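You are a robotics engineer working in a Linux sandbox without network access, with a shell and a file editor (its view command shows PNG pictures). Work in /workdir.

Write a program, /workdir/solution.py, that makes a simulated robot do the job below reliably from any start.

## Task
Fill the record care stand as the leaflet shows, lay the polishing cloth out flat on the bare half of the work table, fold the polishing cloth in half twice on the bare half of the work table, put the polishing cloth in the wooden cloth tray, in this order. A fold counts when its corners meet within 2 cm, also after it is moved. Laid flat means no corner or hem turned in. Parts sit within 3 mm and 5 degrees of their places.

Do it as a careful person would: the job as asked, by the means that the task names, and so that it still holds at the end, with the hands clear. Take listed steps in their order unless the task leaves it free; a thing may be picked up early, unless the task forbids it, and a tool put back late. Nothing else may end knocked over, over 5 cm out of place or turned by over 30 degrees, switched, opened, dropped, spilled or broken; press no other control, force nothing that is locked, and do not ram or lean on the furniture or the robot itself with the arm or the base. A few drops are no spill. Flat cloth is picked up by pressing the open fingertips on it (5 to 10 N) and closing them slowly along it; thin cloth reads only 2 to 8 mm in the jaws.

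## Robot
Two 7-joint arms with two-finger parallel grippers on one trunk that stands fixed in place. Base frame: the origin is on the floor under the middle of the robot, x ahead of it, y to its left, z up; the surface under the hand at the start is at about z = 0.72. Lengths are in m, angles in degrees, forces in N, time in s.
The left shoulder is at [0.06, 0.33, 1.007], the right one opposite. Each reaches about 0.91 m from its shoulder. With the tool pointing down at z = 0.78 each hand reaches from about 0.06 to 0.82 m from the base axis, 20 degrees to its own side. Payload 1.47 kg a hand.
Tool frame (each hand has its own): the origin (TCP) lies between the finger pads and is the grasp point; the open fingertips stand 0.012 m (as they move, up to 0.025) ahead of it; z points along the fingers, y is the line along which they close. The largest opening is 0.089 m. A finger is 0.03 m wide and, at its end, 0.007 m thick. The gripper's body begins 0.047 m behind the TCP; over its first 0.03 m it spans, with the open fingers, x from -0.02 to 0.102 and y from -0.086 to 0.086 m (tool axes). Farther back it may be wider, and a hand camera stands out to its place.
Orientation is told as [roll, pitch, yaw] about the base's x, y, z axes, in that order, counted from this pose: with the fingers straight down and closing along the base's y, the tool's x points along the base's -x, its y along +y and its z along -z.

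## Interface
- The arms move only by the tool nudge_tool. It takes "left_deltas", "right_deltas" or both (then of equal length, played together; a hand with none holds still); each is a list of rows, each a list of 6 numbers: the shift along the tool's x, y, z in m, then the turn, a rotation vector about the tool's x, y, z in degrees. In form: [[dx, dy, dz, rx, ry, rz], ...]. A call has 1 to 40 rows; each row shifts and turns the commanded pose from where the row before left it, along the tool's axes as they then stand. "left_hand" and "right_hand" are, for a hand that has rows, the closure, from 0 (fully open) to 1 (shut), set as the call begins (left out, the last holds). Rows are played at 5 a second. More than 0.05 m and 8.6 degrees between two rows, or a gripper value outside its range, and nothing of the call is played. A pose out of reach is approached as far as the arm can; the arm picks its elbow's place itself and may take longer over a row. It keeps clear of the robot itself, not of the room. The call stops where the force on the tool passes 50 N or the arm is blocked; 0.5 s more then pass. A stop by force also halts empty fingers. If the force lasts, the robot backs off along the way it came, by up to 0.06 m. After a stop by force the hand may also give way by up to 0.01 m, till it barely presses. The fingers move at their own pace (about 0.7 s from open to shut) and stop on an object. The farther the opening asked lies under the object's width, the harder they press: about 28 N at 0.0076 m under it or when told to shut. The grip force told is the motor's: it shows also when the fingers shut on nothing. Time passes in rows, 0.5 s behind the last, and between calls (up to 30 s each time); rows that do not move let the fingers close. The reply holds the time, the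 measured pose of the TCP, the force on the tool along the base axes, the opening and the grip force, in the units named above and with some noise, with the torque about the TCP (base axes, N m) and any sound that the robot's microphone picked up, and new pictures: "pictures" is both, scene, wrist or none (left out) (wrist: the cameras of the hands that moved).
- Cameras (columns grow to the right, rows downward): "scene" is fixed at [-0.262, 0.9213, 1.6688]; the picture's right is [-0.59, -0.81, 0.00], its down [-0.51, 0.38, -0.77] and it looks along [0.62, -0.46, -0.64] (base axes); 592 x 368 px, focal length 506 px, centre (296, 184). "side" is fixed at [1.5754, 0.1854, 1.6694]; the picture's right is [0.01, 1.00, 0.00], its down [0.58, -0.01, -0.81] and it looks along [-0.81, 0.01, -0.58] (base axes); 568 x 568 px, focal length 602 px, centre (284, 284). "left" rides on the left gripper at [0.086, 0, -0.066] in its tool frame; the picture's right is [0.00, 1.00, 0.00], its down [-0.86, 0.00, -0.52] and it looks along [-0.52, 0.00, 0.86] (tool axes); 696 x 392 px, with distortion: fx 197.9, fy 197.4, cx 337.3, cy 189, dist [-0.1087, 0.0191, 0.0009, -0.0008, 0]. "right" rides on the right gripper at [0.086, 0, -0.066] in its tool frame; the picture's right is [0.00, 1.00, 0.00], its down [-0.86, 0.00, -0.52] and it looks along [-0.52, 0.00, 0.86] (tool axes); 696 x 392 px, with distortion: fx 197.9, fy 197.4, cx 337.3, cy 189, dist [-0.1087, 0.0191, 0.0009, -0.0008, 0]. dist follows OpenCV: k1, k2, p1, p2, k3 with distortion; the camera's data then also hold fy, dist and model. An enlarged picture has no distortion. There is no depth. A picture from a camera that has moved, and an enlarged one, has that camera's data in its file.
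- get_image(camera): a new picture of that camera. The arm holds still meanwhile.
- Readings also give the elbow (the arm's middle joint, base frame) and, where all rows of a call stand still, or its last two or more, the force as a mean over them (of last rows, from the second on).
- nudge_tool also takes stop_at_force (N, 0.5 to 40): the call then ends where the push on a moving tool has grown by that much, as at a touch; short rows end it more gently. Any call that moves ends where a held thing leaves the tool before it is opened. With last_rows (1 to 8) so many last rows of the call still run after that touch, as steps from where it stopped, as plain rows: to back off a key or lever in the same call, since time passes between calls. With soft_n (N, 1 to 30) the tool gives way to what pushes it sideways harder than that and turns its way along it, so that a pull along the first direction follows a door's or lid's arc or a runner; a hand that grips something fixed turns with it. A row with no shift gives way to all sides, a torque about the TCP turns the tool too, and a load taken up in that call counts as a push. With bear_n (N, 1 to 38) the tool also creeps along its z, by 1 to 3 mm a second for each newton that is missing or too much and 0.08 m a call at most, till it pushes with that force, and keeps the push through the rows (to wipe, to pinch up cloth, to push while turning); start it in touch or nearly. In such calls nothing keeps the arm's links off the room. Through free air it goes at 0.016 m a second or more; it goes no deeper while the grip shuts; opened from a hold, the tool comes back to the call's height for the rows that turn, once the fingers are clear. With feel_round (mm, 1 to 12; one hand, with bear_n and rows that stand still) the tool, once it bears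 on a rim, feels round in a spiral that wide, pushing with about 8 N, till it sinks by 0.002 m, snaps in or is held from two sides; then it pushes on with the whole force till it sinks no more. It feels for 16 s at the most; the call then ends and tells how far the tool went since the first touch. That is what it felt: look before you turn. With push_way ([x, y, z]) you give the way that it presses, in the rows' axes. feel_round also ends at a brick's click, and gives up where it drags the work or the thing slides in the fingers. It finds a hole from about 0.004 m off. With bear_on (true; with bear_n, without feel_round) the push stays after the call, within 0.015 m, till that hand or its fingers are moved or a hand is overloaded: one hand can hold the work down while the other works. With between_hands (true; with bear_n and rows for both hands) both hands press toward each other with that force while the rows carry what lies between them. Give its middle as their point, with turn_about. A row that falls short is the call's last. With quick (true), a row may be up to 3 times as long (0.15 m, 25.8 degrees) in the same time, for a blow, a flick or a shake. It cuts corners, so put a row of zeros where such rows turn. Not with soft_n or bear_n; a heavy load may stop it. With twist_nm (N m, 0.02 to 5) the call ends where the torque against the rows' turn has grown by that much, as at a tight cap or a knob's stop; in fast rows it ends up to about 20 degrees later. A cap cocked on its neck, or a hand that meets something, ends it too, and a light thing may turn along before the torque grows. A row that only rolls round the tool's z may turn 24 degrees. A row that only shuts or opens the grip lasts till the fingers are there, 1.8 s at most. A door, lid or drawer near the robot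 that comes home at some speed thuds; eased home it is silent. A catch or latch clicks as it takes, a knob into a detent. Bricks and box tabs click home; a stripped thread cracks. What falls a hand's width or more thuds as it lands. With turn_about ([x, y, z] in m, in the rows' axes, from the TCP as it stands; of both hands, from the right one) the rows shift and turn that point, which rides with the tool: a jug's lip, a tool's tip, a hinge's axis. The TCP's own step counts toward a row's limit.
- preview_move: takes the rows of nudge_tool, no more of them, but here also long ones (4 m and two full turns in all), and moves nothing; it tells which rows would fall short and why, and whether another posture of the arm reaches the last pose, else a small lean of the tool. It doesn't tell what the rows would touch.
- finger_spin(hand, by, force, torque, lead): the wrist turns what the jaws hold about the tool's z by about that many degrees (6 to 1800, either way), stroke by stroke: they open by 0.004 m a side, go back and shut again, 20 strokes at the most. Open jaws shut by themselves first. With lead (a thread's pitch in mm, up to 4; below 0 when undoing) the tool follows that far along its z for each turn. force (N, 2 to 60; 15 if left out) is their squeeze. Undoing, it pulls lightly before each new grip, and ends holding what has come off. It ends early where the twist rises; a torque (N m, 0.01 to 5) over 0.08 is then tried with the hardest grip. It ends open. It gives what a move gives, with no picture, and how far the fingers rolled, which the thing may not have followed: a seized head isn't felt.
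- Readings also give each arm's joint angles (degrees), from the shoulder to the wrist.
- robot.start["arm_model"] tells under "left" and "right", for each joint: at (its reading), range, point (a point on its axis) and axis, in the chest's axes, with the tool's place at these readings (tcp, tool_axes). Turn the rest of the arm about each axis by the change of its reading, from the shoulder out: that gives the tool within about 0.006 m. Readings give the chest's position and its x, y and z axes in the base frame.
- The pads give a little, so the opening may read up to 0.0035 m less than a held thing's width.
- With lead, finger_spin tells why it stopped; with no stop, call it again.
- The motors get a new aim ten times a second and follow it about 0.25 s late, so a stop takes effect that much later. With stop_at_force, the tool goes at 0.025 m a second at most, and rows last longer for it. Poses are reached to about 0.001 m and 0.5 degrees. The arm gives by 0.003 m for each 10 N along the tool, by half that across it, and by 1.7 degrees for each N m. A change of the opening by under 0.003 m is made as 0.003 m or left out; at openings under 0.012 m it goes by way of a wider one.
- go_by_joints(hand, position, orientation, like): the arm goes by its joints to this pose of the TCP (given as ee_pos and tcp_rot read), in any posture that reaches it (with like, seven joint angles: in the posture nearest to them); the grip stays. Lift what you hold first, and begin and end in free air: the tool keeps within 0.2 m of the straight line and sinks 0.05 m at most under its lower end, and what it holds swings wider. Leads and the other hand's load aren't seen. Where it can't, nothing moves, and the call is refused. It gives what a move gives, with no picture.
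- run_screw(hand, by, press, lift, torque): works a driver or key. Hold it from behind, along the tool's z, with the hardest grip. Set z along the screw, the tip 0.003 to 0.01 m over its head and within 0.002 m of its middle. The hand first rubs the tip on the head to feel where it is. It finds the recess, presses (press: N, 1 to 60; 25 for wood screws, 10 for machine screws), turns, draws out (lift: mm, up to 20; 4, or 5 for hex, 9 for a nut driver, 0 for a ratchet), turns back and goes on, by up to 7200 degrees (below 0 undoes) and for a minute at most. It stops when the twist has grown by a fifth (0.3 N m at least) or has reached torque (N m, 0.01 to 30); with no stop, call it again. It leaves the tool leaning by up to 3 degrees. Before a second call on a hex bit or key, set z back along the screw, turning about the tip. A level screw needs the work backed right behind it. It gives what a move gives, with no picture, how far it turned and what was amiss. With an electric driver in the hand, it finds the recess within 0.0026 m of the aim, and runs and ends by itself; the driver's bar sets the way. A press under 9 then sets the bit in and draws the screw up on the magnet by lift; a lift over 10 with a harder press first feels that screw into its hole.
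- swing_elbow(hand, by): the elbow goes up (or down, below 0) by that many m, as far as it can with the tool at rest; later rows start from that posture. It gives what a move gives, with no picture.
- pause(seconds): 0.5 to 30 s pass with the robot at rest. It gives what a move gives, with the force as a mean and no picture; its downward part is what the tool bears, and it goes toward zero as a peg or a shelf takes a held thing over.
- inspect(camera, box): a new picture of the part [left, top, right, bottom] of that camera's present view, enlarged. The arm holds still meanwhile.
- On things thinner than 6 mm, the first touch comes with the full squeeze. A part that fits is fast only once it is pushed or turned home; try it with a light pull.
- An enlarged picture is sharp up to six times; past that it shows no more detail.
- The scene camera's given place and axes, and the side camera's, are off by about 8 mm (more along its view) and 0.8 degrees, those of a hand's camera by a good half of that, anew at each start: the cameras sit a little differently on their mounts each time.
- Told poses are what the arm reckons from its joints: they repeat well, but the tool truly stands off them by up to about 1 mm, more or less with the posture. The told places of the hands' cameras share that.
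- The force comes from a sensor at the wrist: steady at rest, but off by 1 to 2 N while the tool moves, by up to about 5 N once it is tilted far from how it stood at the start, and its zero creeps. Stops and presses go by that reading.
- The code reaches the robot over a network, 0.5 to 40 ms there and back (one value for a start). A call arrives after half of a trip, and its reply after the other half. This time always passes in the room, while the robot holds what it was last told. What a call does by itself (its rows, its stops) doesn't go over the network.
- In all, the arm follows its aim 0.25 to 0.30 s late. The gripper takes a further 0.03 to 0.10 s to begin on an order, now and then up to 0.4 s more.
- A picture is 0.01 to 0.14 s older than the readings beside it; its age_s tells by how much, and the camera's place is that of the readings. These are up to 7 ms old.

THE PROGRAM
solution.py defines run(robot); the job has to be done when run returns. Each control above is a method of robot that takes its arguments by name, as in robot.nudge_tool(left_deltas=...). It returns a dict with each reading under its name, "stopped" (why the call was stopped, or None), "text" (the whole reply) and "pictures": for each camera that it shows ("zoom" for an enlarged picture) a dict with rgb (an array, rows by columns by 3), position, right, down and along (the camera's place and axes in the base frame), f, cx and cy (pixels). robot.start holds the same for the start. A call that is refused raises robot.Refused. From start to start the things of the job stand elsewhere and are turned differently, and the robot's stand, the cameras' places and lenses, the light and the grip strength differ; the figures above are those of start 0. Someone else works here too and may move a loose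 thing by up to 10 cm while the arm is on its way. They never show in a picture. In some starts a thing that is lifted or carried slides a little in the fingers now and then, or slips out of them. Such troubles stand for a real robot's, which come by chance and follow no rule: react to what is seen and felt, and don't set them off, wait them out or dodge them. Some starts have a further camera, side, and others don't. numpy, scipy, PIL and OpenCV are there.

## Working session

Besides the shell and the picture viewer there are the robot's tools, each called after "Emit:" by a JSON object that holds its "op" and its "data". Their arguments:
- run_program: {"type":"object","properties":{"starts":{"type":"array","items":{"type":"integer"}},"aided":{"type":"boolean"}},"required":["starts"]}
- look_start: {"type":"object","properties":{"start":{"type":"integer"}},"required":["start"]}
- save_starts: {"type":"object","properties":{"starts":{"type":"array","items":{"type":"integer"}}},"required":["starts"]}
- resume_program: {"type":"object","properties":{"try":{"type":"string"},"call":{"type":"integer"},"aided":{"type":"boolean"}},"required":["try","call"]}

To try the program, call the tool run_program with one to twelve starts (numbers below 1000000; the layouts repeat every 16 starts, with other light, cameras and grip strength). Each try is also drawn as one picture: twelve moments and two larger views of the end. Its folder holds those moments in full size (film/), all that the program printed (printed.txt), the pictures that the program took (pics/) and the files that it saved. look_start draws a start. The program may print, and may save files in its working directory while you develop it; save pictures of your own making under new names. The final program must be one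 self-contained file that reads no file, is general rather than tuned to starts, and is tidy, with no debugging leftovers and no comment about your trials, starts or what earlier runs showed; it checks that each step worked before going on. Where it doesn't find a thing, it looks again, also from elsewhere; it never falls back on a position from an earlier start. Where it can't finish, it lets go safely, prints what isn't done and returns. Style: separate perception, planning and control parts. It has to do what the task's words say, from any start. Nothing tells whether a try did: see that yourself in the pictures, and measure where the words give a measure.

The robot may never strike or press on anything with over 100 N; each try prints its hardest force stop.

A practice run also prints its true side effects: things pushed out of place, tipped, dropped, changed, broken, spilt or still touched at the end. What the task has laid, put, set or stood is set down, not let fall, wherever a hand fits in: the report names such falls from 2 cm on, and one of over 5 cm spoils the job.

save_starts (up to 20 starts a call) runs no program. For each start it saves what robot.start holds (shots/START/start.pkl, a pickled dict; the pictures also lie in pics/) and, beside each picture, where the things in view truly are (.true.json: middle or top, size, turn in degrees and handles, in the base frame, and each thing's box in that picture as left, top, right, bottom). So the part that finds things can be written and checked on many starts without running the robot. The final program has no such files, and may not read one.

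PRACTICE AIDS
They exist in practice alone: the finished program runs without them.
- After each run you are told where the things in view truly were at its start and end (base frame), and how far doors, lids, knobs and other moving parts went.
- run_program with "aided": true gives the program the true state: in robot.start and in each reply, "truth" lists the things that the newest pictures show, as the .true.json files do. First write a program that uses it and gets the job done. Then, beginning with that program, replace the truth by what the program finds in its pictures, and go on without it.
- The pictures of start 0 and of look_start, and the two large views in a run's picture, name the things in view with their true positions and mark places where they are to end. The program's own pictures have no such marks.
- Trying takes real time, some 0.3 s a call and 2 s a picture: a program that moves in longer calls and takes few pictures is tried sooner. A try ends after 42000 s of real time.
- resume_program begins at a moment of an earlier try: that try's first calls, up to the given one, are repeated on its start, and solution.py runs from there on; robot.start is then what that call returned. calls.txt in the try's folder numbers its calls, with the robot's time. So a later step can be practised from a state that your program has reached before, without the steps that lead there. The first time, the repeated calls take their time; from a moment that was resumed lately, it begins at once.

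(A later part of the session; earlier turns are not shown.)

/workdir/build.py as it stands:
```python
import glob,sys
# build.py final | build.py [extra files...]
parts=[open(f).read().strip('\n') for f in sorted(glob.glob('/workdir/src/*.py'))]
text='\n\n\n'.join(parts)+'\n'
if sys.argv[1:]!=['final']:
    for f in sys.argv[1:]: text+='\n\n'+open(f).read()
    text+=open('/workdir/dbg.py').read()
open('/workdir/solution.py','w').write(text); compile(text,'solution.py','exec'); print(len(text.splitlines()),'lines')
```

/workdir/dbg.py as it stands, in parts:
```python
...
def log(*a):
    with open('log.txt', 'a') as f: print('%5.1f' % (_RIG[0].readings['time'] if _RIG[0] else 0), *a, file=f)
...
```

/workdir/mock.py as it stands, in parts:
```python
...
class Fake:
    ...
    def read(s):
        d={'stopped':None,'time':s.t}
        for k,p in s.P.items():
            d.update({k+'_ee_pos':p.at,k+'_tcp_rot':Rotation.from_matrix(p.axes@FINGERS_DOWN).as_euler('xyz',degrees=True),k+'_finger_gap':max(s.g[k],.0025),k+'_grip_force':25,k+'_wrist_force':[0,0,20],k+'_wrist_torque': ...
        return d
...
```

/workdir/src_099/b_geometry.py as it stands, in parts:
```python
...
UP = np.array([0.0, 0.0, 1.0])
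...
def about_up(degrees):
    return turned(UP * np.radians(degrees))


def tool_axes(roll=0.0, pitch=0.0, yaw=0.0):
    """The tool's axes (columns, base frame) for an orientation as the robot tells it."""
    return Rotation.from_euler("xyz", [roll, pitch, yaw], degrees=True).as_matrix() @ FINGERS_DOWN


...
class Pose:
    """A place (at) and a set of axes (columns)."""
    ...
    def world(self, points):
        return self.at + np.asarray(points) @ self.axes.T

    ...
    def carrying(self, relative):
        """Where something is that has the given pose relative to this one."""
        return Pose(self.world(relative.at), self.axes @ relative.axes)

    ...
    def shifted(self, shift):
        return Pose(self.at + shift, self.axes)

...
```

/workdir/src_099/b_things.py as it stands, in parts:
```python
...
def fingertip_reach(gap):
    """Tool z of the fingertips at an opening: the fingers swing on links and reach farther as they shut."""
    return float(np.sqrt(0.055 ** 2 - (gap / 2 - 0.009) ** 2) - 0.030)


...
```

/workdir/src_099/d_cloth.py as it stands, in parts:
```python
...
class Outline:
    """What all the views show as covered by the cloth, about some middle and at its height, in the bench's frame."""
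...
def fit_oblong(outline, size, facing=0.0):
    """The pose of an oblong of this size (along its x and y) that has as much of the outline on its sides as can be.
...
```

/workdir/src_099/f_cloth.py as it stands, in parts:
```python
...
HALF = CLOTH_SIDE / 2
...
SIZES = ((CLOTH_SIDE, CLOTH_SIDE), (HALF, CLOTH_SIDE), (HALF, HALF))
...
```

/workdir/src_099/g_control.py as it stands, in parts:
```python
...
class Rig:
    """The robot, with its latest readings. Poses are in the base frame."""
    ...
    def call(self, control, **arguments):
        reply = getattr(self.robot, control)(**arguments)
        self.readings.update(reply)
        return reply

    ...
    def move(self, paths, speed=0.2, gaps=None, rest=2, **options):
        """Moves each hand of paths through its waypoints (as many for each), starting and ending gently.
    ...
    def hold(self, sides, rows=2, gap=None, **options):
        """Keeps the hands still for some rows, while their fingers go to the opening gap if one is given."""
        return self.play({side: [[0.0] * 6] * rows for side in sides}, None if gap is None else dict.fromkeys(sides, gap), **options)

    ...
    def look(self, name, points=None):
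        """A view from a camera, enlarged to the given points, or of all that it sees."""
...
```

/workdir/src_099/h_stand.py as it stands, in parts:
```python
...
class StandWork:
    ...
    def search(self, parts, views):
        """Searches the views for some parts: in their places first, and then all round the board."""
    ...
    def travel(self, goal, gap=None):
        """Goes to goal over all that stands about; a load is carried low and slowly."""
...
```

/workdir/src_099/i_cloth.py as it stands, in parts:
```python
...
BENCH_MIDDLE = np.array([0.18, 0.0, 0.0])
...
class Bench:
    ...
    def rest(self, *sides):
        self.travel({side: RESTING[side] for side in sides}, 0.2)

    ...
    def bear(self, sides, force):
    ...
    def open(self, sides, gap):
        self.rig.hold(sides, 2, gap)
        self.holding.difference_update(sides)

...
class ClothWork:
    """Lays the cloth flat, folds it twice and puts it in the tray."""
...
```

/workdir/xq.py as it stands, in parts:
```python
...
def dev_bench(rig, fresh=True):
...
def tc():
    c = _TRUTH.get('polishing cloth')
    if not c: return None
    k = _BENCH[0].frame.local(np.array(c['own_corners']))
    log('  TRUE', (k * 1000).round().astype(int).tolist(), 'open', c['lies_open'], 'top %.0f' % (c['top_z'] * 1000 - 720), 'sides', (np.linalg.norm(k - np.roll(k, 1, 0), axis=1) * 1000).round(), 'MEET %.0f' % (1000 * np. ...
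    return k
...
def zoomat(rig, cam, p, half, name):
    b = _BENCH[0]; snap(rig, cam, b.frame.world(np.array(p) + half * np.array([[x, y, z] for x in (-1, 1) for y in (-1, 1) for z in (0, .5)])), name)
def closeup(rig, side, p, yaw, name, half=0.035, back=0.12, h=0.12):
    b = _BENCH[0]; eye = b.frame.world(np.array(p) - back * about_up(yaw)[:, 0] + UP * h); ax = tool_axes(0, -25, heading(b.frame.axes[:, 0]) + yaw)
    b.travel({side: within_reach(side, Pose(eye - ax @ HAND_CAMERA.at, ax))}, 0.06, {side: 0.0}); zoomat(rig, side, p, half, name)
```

```bash
cd /workdir; cat > kk.py <<'E'
import glob,re,ast,numpy as np
for d in sorted(glob.glob('runs/0[89]*_start*')):
    try: L=open(d+'/log.txt').read().split('\n')
    except: continue
    T=lambda l: np.array(ast.literal_eval(re.search(r'TRUE (\[\[.*?\]\])',l).group(1)))
    for i,l in enumerate(L):
        if '> fold_first' in l:
            pre=[x for x in L[:i] if 'TRUE [' in x]; post=[x for x in L[i:] if 'TRUE [' in x]
            if not pre or not post: continue
            a,b=T(pre[-1]),T(post[0]); c=a[:,:2].mean(0)
            idx=[int(np.argmax((a[:,:2]-c)@w)) for w in ([-1,-1],[1,-1],[1,1],[-1,1])]
            nr,fr,fl,nl=idx
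            print('%-14s'%d[5:],'z pre NR FR FL NL',a[idx,2],'post',b[idx,2],' right pair %.0f (xy %.0f) left pair %.0f'%(np.linalg.norm(b[nr]-b[fr]),np.linalg.norm((b[nr]-b[fr])[:2]),np.linalg.norm(b[nl]-b[fl])), 'idx',idx)
E
python kk.py
```

```text
083_start25    z pre NR FR FL NL [1 3 1 1] post [8 6 1 2]  right pair 3 (xy 2) left pair 3 idx [0, 3, 2, 1]
083_start29    z pre NR FR FL NL [ 1 11  1 16] post [ 7  6  1 17]  right pair 5 (xy 4) left pair 20 idx [0, 3, 2, 1]
083_start3     z pre NR FR FL NL [1 1 1 3] post [5 4 1 4]  right pair 2 (xy 2) left pair 4 idx [0, 3, 2, 1]
083_start30    z pre NR FR FL NL [1 6 1 3] post [7 6 1 4]  right pair 4 (xy 4) left pair 7 idx [0, 3, 2, 1]
083_start32    z pre NR FR FL NL [1 2 1 4] post [5 4 1 5]  right pair 1 (xy 1) left pair 4 idx [0, 3, 2, 1]
085_start1     z pre NR FR FL NL [ 1 11  1  3] post [1 1 5 7]  right pair 3 (xy 3) left pair 5 idx [3, 2, 1, 0]
085_start13    z pre NR FR FL NL [3 9 1 8] post [10  7  1  9]  right pair 10 (xy 10) left pair 9 idx [0, 3, 2, 1]
085_start25    z pre NR FR FL NL [1 1 7 3] post [10  8  1  4]  right pair 7 (xy 6) left pair 8 idx [0, 3, 2, 1]
085_start27    z pre NR FR FL NL [3 1 1 1] post [7 6 1 1]  right pair 5 (xy 4) left pair 5 idx [3, 2, 1, 0]
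085_start32    z pre NR FR FL NL [4 1 1 2] post [11  9  2  2]  right pair 4 (xy 4) left pair 6 idx [0, 3, 2, 1]
086_start32    z pre NR FR FL NL [3 9 1 2] post [8 6 1 3]  right pair 7 (xy 7) left pair 9 idx [0, 3, 2, 1]
086_start7     z pre NR FR FL NL [1 1 1 1] post [4 3 1 2]  right pair 6 (xy 6) left pair 5 idx [0, 3, 2, 1]
087_start18    z pre NR FR FL NL [1 3 1 1] post [1 1 1 1]  right pair 3 (xy 3) left pair 7 idx [2, 1, 0, 3]
087_start29    z pre NR FR FL NL [1 1 1 2] post [5 4 1 3]  right pair 5 (xy 5) left pair 7 idx [0, 3, 2, 1]
087_start32    z pre NR FR FL NL [9 1 1 1] post [10  6  1  2]  right pair 7 (xy 5) left pair 2 idx [0, 3, 2, 1]
087_start32    z pre NR FR FL NL [8 1 1 1] post [10  7  1  2]  right pair 8 (xy 7) left pair 5 idx [0, 3, 2, 1]
090_start1     z pre NR FR FL NL [1 5 1 1] post [7 6 1 1]  right pair 9 (xy 9) left pair 9 idx [0, 3, 2, 1]
090_start18    z pre NR FR FL NL [ 1  1  1 12] post [ 2  1  1 13]  right pair 2 (xy 2) left pair 15 idx [0, 1, 2, 3]
090_start25    z pre NR FR FL NL [ 1 12  1  1] post [7 1 1 2]  right pair 7 (xy 4) left pair 6 idx [0, 3, 2, 1]
090_start27    z pre NR FR FL NL [1 2 1 1] post [3 3 1 2]  right pair 3 (xy 3) left pair 3 idx [0, 3, 2, 1]
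090_start29    z pre NR FR FL NL [1 7 1 1] post [14  1  1  2]  right pair 13 (xy 1) left pair 5 idx [2, 3, 0, 1]
090_start3     z pre NR FR FL NL [3 1 1 1] post [4 3 3 4]  right pair 5 (xy 5) left pair 4 idx [0, 3, 2, 1]
090_start30    z pre NR FR FL NL [6 3 1 1] post [10  7  1  2]  right pair 4 (xy 2) left pair 5 idx [0, 3, 2, 1]
090_start4     z pre NR FR FL NL [2 4 1 1] post [4 1 5 6]  right pair 6 (xy 5) left pair 6 idx [2, 3, 0, 1]
090_start7     z pre NR FR FL NL [ 1 10  1  1] post [4 3 1 2]  right pair 3 (xy 3) left pair 3 idx [0, 3, 2, 1]
090_start8     z pre NR FR FL NL [7 1 1 1] post [9 7 1 2]  right pair 8 (xy 8) left pair 5 idx [0, 3, 2, 1]
093_start13    z pre NR FR FL NL [1 3 1 9] post [17 14  1  9]  right pair 6 (xy 5) left pair 9 idx [0, 3, 2, 1]
093_start18    z pre NR FR FL NL [1 1 1 1] post [3 2 1 2]  right pair 3 (xy 3) left pair 4 idx [0, 3, 2, 1]
093_start25    z pre NR FR FL NL [1 1 1 1] post [2 1 1 2]  right pair 6 (xy 6) left pair 4 idx [3, 2, 1, 0]
093_start29    z pre NR FR FL NL [1 2 1 3] post [1 1 1 4]  right pair 8 (xy 8) left pair 10 idx [0, 1, 2, 3]
093_start3     z pre NR FR FL NL [1 1 2 2] post [2 1 1 2]  right pair 1 (xy 1) left pair 1 idx [0, 1, 2, 3]
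093_start30    z pre NR FR FL NL [ 1  5 10  1] post [1 1 1 4]  right pair 2 (xy 2) left pair 3 idx [3, 2, 1, 0]
093_start32    z pre NR FR FL NL [1 1 1 1] post [1 2 1 3]  right pair 8 (xy 8) left pair 11 idx [0, 3, 2, 1]
093_start4     z pre NR FR FL NL [1 1 2 1] post [2 1 1 2]  right pair 11 (xy 11) left pair 6 idx [3, 2, 1, 0]
093_start5     z pre NR FR FL NL [ 1  1  1 10] post [ 2  2  1 10]  right pair 3 (xy 3) left pair 14 idx [0, 3, 2, 1]
093_start6     z pre NR FR FL NL [-3  1  2  1] post [2 1 1 2]  right pair 3 (xy 3) left pair 5 idx [3, 2, 1, 0]
093_start8     z pre NR FR FL NL [6 5 1 1] post [14 10  1  2]  right pair 9 (xy 8) left pair 4 idx [0, 3, 2, 1]
094_start39    z pre NR FR FL NL [1 2 1 1] post [1 1 1 1]  right pair 314 (xy 314) left pair 303 idx [0, 3, 2, 1]
094_start39    z pre NR FR FL NL [1 1 1 1] post [2 1 1 1]  right pair 4 (xy 4) left pair 3 idx [3, 2, 1, 0]
094_start41    z pre NR FR FL NL [8 1 1 1] post [2 1 1 1]  right pair 313 (xy 313) left pair 315 idx [0, 3, 2, 1]
094_start41    z pre NR FR FL NL [1 1 1 2] post [2 1 1 4]  right pair 3 (xy 3) left pair 4 idx [3, 2, 1, 0]
094_start41    z pre NR FR FL NL [1 1 1 5] post [3 2 6 7]  right pair 2 (xy 2) left pair 2 idx [3, 2, 1, 0]
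094_start42    z pre NR FR FL NL [6 7 1 1] post [16 13  1  2]  right pair 9 (xy 8) left pair 2 idx [0, 3, 2, 1]
094_start42    z pre NR FR FL NL [5 4 1 1] post [6 4 1 2]  right pair 3 (xy 2) left pair 2 idx [0, 3, 2, 1]
094_start44    z pre NR FR FL NL [1 5 1 1] post [5 5 1 2]  right pair 1 (xy 1) left pair 3 idx [0, 3, 2, 1]
094_start47    z pre NR FR FL NL [ 1  2 12  1] post [5 4 1 4]  right pair 2 (xy 2) left pair 3 idx [0, 3, 2, 1]
094_start48    z pre NR FR FL NL [1 1 1 0] post [2 1 1 2]  right pair 5 (xy 5) left pair 4 idx [3, 2, 1, 0]
094_start50    z pre NR FR FL NL [5 1 1 1] post [6 5 1 2]  right pair 5 (xy 5) left pair 4 idx [0, 3, 2, 1]
094_start52    z pre NR FR FL NL [1 3 1 1] post [1 1 1 1]  right pair 313 (xy 313) left pair 311 idx [0, 3, 2, 1]
094_start52    z pre NR FR FL NL [1 1 1 1] post [2 1 1 1]  right pair 4 (xy 4) left pair 5 idx [2, 1, 0, 3]
094_start56    z pre NR FR FL NL [1 1 1 1] post [5 4 1 3]  right pair 3 (xy 3) left pair 4 idx [0, 3, 2, 1]
094_start56    z pre NR FR FL NL [-7  1  1  0] post [4 1 1 2]  right pair 4 (xy 2) left pair 1 idx [0, 3, 2, 1]
094_start62    z pre NR FR FL NL [1 1 1 1] post [4 3 1 2]  right pair 7 (xy 7) left pair 6 idx [0, 3, 2, 1]
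094_start62    z pre NR FR FL NL [1 5 1 1] post [1 1 5 5]  right pair 5 (xy 5) left pair 5 idx [2, 1, 0, 3]
094_start65    z pre NR FR FL NL [6 2 1 1] post [14 12  1  2]  right pair 9 (xy 9) left pair 6 idx [0, 3, 2, 1]
099_start100   z pre NR FR FL NL [1 1 1 1] post [2 1 1 2]  right pair 6 (xy 6) left pair 5 idx [0, 3, 2, 1]
099_start101   z pre NR FR FL NL [1 1 1 1] post [10  9  1  2]  right pair 4 (xy 4) left pair 22 idx [0, 3, 2, 1]
099_start102   z pre NR FR FL NL [1 1 1 1] post [6 6 1 2]  right pair 5 (xy 5) left pair 7 idx [0, 3, 2, 1]
099_start103   z pre NR FR FL NL [1 5 1 1] post [8 7 1 2]  right pair 4 (xy 4) left pair 5 idx [0, 3, 2, 1]
099_start106   z pre NR FR FL NL [1 3 1 1] post [1 1 1 2]  right pair 4 (xy 4) left pair 2 idx [0, 3, 2, 1]
099_start109   z pre NR FR FL NL [11  1  1  1] post [12  1  1  2]  right pair 18 (xy 15) left pair 5 idx [1, 0, 3, 2]
099_start110   z pre NR FR FL NL [20 12  1  1] post [22  1  1  1]  right pair 27 (xy 17) left pair 3 idx [1, 0, 3, 2]
099_start111   z pre NR FR FL NL [1 3 1 1] post [15 11  1  2]  right pair 9 (xy 8) left pair 4 idx [0, 3, 2, 1]
099_start96    z pre NR FR FL NL [9 1 1 1] post [10  1  1  2]  right pair 12 (xy 8) left pair 5 idx [3, 0, 1, 2]
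099_start97    z pre NR FR FL NL [1 4 2 1] post [7 6 1 3]  right pair 6 (xy 6) left pair 5 idx [0, 3, 2, 1]
```

```bash
cd /workdir; cat > e3.py <<'E'
def see(rig, b, p, name, side='right'):
    zoomat(rig, side, p, 0.05, name); log('  AFTER', name); tc()
def run(robot):
    rig = Rig(robot); b = dev_bench(rig, False); c = ClothWork(rig, b)
    c.folds, c.crease = 1, 0.0
    o = Outline([rig.look("left", b.frame.world(BENCH_MIDDLE + [[x, y, 0] for x in (-0.21, 0.2) for y in (-0.27, 0.27)]))], b.frame, BENCH_MIDDLE + UP * 0.004)
    c.report(o); strip = fit_oblong(o, SIZES[1], 0.0)
    corner = strip.carrying(Pose([-HALF / 2, -HALF, 0], about_up(45)))
    def pose(depth, z=0.0):
        axes = tool_axes(0, 0, -90)
        return b.frame.carrying(corner).carrying(Pose(np.array([depth, 0, z]) - fingertip_reach(0.0) * axes[:, 2], axes))
    closeup(rig, 'left', corner.world([0.02, 0, 0]), -45, 'before', half=0.05, back=0.16, h=0.09); tc()
    b.travel({'right': pose(0.032, 0.04)}, 0.09, {'right': 0.0})
    for depth, force, rows in ((0.032, 12, 2), (0.02, 12, 2), (0.008, 12, 2), (0.016, 30, 15)):
        b.move({'right': [pose(depth, 0.03), pose(depth, 0.005)]}, 0.06)
        b.bear(['right'], force); rig.hold(['right'], rows, bear_n=force)
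        b.move({'right': [rig.pose('right').shifted(UP * 0.04)]}, 0.1)
        see(rig, b, corner.world([0.02, 0, 0]), 'p%d_%d' % (depth * 1000, force), 'left')
    rig.call('pause', seconds=3); see(rig, b, corner.world([0.02, 0, 0]), 'later', 'left')
E
python build.py xp.py xq.py e3.py; sed -n 1,113p src/g_control.py; cat mock.py; tail -3 <(grep -n "^24[3-6]" runs/099_start111/calls.txt | cut -c1-200)
```

```text
2555 lines
# ======================================================================================
# Control: moving the hands and taking pictures
# ======================================================================================

class Setback(Exception):
    """A step didn't work, but may work when it is tried again."""


class Unfinished(Exception):
    """The job can't be carried on."""


class Rig:
    """The robot, with its latest readings. Poses are in the base frame."""

    def __init__(self, robot):
        self.robot = robot
        self.readings = dict(robot.start)
        self.lenses = robot.start["pictures"]
        self.cameras = {name: Camera() for name in self.lenses}

    def call(self, control, **arguments):
        reply = getattr(self.robot, control)(**arguments)
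        self.readings.update(reply)
        return reply

    @property
    def time(self):
        return self.readings["time"]

    def pose(self, side):
        return Pose(self.readings[f"{side}_ee_pos"], tool_axes(*self.readings[f"{side}_tcp_rot"]))

    def gap(self, side):
        return self.readings[f"{side}_finger_gap"]

    def grip(self, side):
        return self.readings[f"{side}_grip_force"]

    def hand(self, side, whole=True):
        return Body(hand_shape(self.gap(side), whole), self.pose(side).at, self.pose(side).axes)

    def force(self, side):
        return np.array(self.readings[f"{side}_wrist_force"])

    def torque(self, side):
        """The torque on the tool, about its own axes."""
        return np.array(self.readings[f"{side}_wrist_torque"]) @ self.pose(side).axes

    def move(self, paths, speed=0.2, gaps=None, rest=2, **options):
        """Moves each hand of paths through its waypoints (as many for each), starting and ending gently.
        gaps are openings to take as the move begins. Returns why the move was stopped, or None."""
        tracks = {side: [self.pose(side), *path] for side, path in paths.items()}
        legs = np.max([[max(np.linalg.norm(b.at - a.at) * 5 / speed, np.linalg.norm(a.turn_to(b)) / 7.5) + 1e-6
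                        for a, b in zip(track, track[1:])] for track in tracks.values()], axis=0)
        marks = np.r_[0, np.cumsum(legs)]
        count = int(np.ceil(marks[-1])) + (2 if marks[-1] > 1 else 0)
        paces = np.minimum(np.minimum(np.arange(count) + 1, count - np.arange(count)) / 3, 1)
        places = np.interp(np.cumsum(paces) / paces.sum() * marks[-1], marks, np.arange(len(marks)))
        rows = {}
        for side, track in tracks.items():
            legs_reached = np.minimum(places.astype(int), len(track) - 2)
            poses = [track[0], *(track[leg].toward(track[leg + 1], place - leg) for leg, place in zip(legs_reached, places))]
            rows[side] = [[*map(float, a.local(b.at)), *map(float, a.turn_to(b))] for a, b in zip(poses, poses[1:])]
        stopped = self.play({side: rows[side] + [[0.0] * 6] * rest for side in rows}, gaps, **options)
        if not stopped and any(np.linalg.norm(self.pose(side).at - path[-1].at) > 0.02 for side, path in paths.items()):
            return "the arm fell short of its goal"
        return stopped

    def play(self, rows, gaps=None, **options):
        closures = {f"{side}_hand": float(np.clip(1 - gap / WIDEST_GAP, 0, 1)) for side, gap in (gaps or {}).items()}
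        for first in range(0, len(next(iter(rows.values()))), 40):
            deltas = {f"{side}_deltas": side_rows[first:first + 40] for side, side_rows in rows.items()}
            stopped = self.call("nudge_tool", **deltas, **closures, **options)["stopped"]
            if stopped:
                return stopped
            closures = {}
        return None

    def hold(self, sides, rows=2, gap=None, **options):
        """Keeps the hands still for some rows, while their fingers go to the opening gap if one is given."""
        return self.play({side: [[0.0] * 6] * rows for side in sides}, None if gap is None else dict.fromkeys(sides, gap), **options)

    def settle(self, side, goal):
        """Takes out what is left sideways between the hand and a goal that it has nearly reached."""
        for _ in range(3):
            if apart(self.pose(side).at, goal.at) < 0.0006:
                break
            self.move({side: [goal]}, speed=0.05, rest=1)

    def take_posture(self, side, position, yaw):
        """Goes by the joints to a pose in free air, with the elbow up and the last joint on its outer side."""
        joints = [0, 0, 0, 90, 0, 90, -135]
        self.call("go_by_joints", hand=side, position=position, orientation=[0, 0, yaw], like=joints)

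    def look(self, name, points=None):
        """A view from a camera, enlarged to the given points, or of all that it sees."""
        lens = self.lenses[name]
        size = np.array(lens["rgb"].shape[1::-1])
        low, high = np.zeros(2), size
        if points is not None:
            camera = (self.pose(name).carrying(HAND_CAMERA) if name in SIDES
                      else Pose(lens["position"], np.c_[lens["right"], lens["down"], lens["along"]]))
            seen = camera.local(points)
            pixels = seen[:, :2] / np.maximum(seen[:, 2:], 0.02)
            squared = np.minimum((pixels ** 2).sum(axis=1, keepdims=True), 4.0)
            k1, k2 = lens.get("dist", (0, 0))[:2]
            pixels = np.clip(pixels * (1 + k1 * squared + k2 * squared ** 2) * lens["f"] + [lens["cx"], lens["cy"]], 0, size)
            half = size / 2 * np.clip((np.ptp(pixels, axis=0) / size).max(), 0.17, 1.0)
            middle = np.clip((pixels.min(axis=0) + pixels.max(axis=0)) / 2, half, size - half)
            low, high = middle - half, middle + half
        picture = self.call("inspect", camera=name, box=[int(round(edge)) for edge in (*low, *high)])["pictures"]["zoom"]
        return View(picture, self.cameras[name], [self.hand(side, side != name) for side in SIDES])
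# dry run of the cloth moves against a kinematic mock
from oc import *
class Fake:
    def __init__(s):
        s.P={k:Pose(v.at,v.axes) for k,v in RESTING.items()}; s.g={'left':.08,'right':.08}; s.t=0; s.worst={}; s.tag=''; s.start={**s.read(),'pictures':{}}
    def read(s):
        d={'stopped':None,'time':s.t}
        for k,p in s.P.items():
            d.update({k+'_ee_pos':p.at,k+'_tcp_rot':Rotation.from_matrix(p.axes@FINGERS_DOWN).as_euler('xyz',degrees=True),k+'_finger_gap':max(s.g[k],.0025),k+'_grip_force':25,k+'_wrist_force':[0,0,20],k+'_wrist_torque':[0,0,0]})
        return d
    def nudge_tool(s,**a):
        n=len(a.get('left_deltas') or a.get('right_deltas')); s.t+=n*.2+.5; assert 1<=n<=40
        for i in range(n):
            for k in s.P:
                if k+'_hand' in a: s.g[k]=(1-a[k+'_hand'])*WIDEST_GAP
                if k+'_deltas' in a:
                    r=np.array(a[k+'_deltas'][i]); assert np.linalg.norm(r[:3])<=.05 and np.linalg.norm(r[3:])<=8.6,(r,s.tag)
                    p=s.P[k]=s.P[k].carrying(Pose(r[:3],turned(np.radians(r[3:])))); w=s.worst.setdefault(s.tag,[0,999,0,0,9])
                    w[:4]=max(w[0],stretch(k,p)),min(w[1],wrist_turn(k,p)),max(w[2],wrist_turn(k,p)),max(w[3],np.degrees(np.arccos(-p.axes[2,2]-1e-9)))
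            w[4]=min(w[4],Body(hand_shape(s.g['right']),s.P['right'].at,s.P['right'].axes).distance(s.P['left'].world(hand_shape(s.g['left']).skin(.02))).min()) if np.linalg.norm(s.P['left'].at-s.P['right'].at)<.35 else w[4]
        return s.read()
def make(edge,y):
    f=Fake(); rig=Rig(f); rig.look=lambda *a:None
    b=Bench(rig,Body(BOARD,[edge+.195,y,.72],np.eye(3))); b.frame=Pose([edge,y-.33,.72]); b.tray=Body(TRAY,b.frame.world([.13,-.36,0]),np.eye(3))
    c=ClothWork(rig,b); b.bear=lambda sides,force:rig.hold(sides,2); c.report=c.peek=c.note=lambda *a:None; return f,b,c
Outline.disagreement=lambda *a:0
Outline.later_length=lambda *a:0
Outline.later_share=lambda *a:1
Fake.Refused=KeyError
if __name__=='__main__':
    O={k:load('082',*k) for k in [(18,178),(29,175)]}; O.update({k:load('083',*k) for k in [(13,18),(13,34),(13,50),(3,56),(3,153),(18,104),(18,123)]})
    Q={k:load('090',*k) for k in [(5,114),(5,235),(32,160),(32,243),(3,263),(3,284),(4,285),(8,270)]}
    for lay in [(.47,.48),(.47,.38),(.32,.38),(.32,.53)]:
        f,b,c=make(*lay); seq=[]
        def obs(looks=(0,),middle=BENCH_MIDDLE):
            for l in looks: b.view(l,middle)
            return O[seq.pop(0)]
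        c.observe=c.observe_held=obs; sq=fit_oblong(O[18,178],SIZES[0]); print(lay)
        def go(tag,fn):
            f.tag=tag; t=f.t
            try: fn()
            except Setback as e: print('  SETBACK',e); b.withdraw()
            w=f.worst[tag]; t=f.t-t; t0=f.t; f.tag=tag+'L'; b.view(0,BENCH_MIDDLE); w2=f.worst[f.tag]
            print('  %-8s %3.0fs stretch %.3f turn %3.0f..%3.0f lean %2.0f room %3.0f | look %2.0fs room %3.0f'%(tag,t,*w[:4],w[4]*1000,f.t-t0,w2[4]*1000))
        seq[:]=[(13,18),(13,34),(13,50)]; go('spread',lambda:c.spread(O[13,18])); print(seq)
        go('loosen',lambda:c.loosen(O[3,153]))
        for k in [(3,56),(18,123),(18,104),(13,50)]:
            h=near_pinches(b.frame,O[k])
            if h: go('near%d'%k[1],lambda:c.lift_by_near_hem(O[k],*h))
        for k in Q:
            h=side_pinches(b.frame,Q[k]); print(k,h and [(b.frame.local(fingertips(p,.046))*1000).round() for p in h.values()],list(suitable_remedies(Q[k],fit_oblong(Q[k],SIZES[0]),['lift'])),list(suitable_remedies(Q[k],fit_oblong(Q[k],SIZES[0]),['lift','smooth'])))
            if h: go('swing%d'%k[1],lambda:c.swing_round(Q[k],h))
        for k,cc in enumerate(CORNERS): go('wipe%d'%k,lambda:c.wipe(Pose([.176,0,0]),cc))
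        go('straighten',lambda:c.straighten(Pose([HALF+.018,-.04,0],about_up(-85))))
        go('smooth',lambda:c.smooth(O[18,178],sq))
        go('over',lambda:c.turn_over(*near_pinches(b.frame,O[18,178])))
        go('fold1',lambda:c.fold_first(O[18,178],paired_pinches(b.frame,sq,CLOTH_SIDE-2*SIDE_INSET,WIDE)))
        go('shift',lambda:c.shift(Pose([.08,0,0]),Pose([HALF+.018,-.04,0],about_up(-90))))
        go('fold2',lambda:c.fold_second(O[18,178],Pose([HALF+.018,-.04,0],about_up(-90))))
        go('settle',lambda:c.settle(O[18,178],Pose([.088,-.095,0])))
        go('shift2',lambda:c.shift(Pose([.13,-.04,0]),b.tray_lane().carrying(Pose([-(TRAY_ROOM+HALF)/2-.04,0,0]))))
        go('away',lambda:c.put_away(O[18,178],b.tray_lane().carrying(Pose([-(TRAY_ROOM+HALF)/2-.04,0,0]))))
244:244 452.8 s nudge_tool
245:245 452.8 s inspect
246:246 459.3 s nudge_tool
```

```bash
cd /workdir; cat > e3.py <<'E'
def run(robot):
    rig = Rig(robot); b = dev_bench(rig, False); c = ClothWork(rig, b)
    c.folds, c.crease = 1, 0.0
    o = Outline([rig.look("left", b.frame.world(BENCH_MIDDLE + [[x, y, 0] for x in (-0.21, 0.2) for y in (-0.27, 0.27)]))], b.frame, BENCH_MIDDLE + UP * 0.004)
    c.report(o); strip = fit_oblong(o, SIZES[1], 0.0)
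    corner = strip.carrying(Pose([-HALF / 2, -HALF, 0], about_up(45)))
    def pose(depth, z=0.0):
        axes = tool_axes(0, 0, -90)
        return b.frame.carrying(corner).carrying(Pose(np.array([depth, 0, z]) - fingertip_reach(0.0) * axes[:, 2], axes))
    def see(name):
        zoomat(rig, 'right', corner.world([0.02, 0, 0]), 0.04, name); log('  AFTER', name); tc()
    b.rest('left')
    b.travel({'right': pose(0.032, 0.04)}, 0.09, {'right': 0.0}); see('before')
    for depth, force, rows in ((0.032, 12, 2), (0.02, 12, 2), (0.008, 12, 2), (0.016, 30, 15)):
        b.move({'right': [pose(depth, 0.03), pose(depth, 0.005)]}, 0.06)
        b.bear(['right'], force); rig.hold(['right'], rows, bear_n=force); see('in%d' % (depth * 1000))
        b.move({'right': [pose(depth, 0.04)]}, 0.1)
        see('p%d_%d' % (depth * 1000, force))
    rig.call('pause', seconds=3); see('later')
E
python build.py xp.py xq.py e3.py
```

```text
2555 lines
```

Emit:
{"op": "resume_program", "data": {"try": "099_start111", "call": 245, "aided": true}}

```text
start 111: the program ran to its end; ended at 491 s after 31 calls; force stops 0; side effects: none; picture: runs/100_start111/film.png
truly, at the start (base frame, m): record wash bottle middle [0.63, 0.465, 0.8], turned -90.0 degrees; stylus fluid vial middle [0.55, 0.285, 0.78], turned -90.0 degrees; record weight middle [0.625, 0.38, 0.766], turned -90.0 degrees; single adaptor middle [0.548, 0.346, 0.754], turned -90.0 degrees; velvet record brush middle [0.547, 0.446, 0.763], turned -86.0 degrees; bubble level middle [0.62, 0.295, 0.757], turned -90.0 degrees; polishing cloth middle [0.654, 0.084, 0.742], its own corners [[0.674, 0.063, 0.721], [0.736, 0.018, 0.725], [0.65, 0.124, 0.721], [0.548, 0.106, 0.721]], 21% lying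 open; bare half of the work table top [0.75, 0.31, 0.72], turned -90.0 degrees; tray top [0.609, -0.284, 0.725], turned -94.0 degrees; cream care board middle [0.665, 0.38, 0.734], turned -90.0 degrees; wooden cloth tray middle [0.609, -0.284, 0.731], turned -94.0 degrees; record care stand middle [0.75, 0.38, 0.76], turned -90.0 degrees
truly, at the end (base frame, m): record wash bottle middle [0.778, 0.459, 0.808], turned -90.0 degrees; stylus fluid vial middle [0.778, 0.407, 0.788], turned -90.0 degrees; record weight middle [0.772, 0.307, 0.774], turned -91.0 degrees; single adaptor middle [0.722, 0.355, 0.762], turned -91.0 degrees; velvet record brush middle [0.72, 0.437, 0.771], turned -89.0 degrees; bubble level middle [0.718, 0.298, 0.765], turned -88.0 degrees; polishing cloth middle [0.561, 0.049, 0.721], its own corners [[0.488, -0.109, 0.726], [0.487, 0.204, 0.722], [0.487, 0.208, 0.721], [0.488, -0.104, 0.725]], 51% lying open; bare half of the work table top [0.75, 0.31, 0.72], turned -90.0 degrees; tray top [0.609, -0.284, 0.725], turned -94.0 degrees; wooden cloth tray middle [0.609, -0.284, 0.731], turned -94.0 degrees; pin badge middle [0.848, -0.36, 0.727], turned -97.0 degrees
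truly, parts that move: badge die slide slides from 0 (shut) to 100 (open) mm: 0 at the start, 0 to 0 on the way, 0 at the end; badge press plunger slides from 0 (shut) to 31 (open) mm: -0 at the start, -0 to -0 on the way, -0 at the end
```

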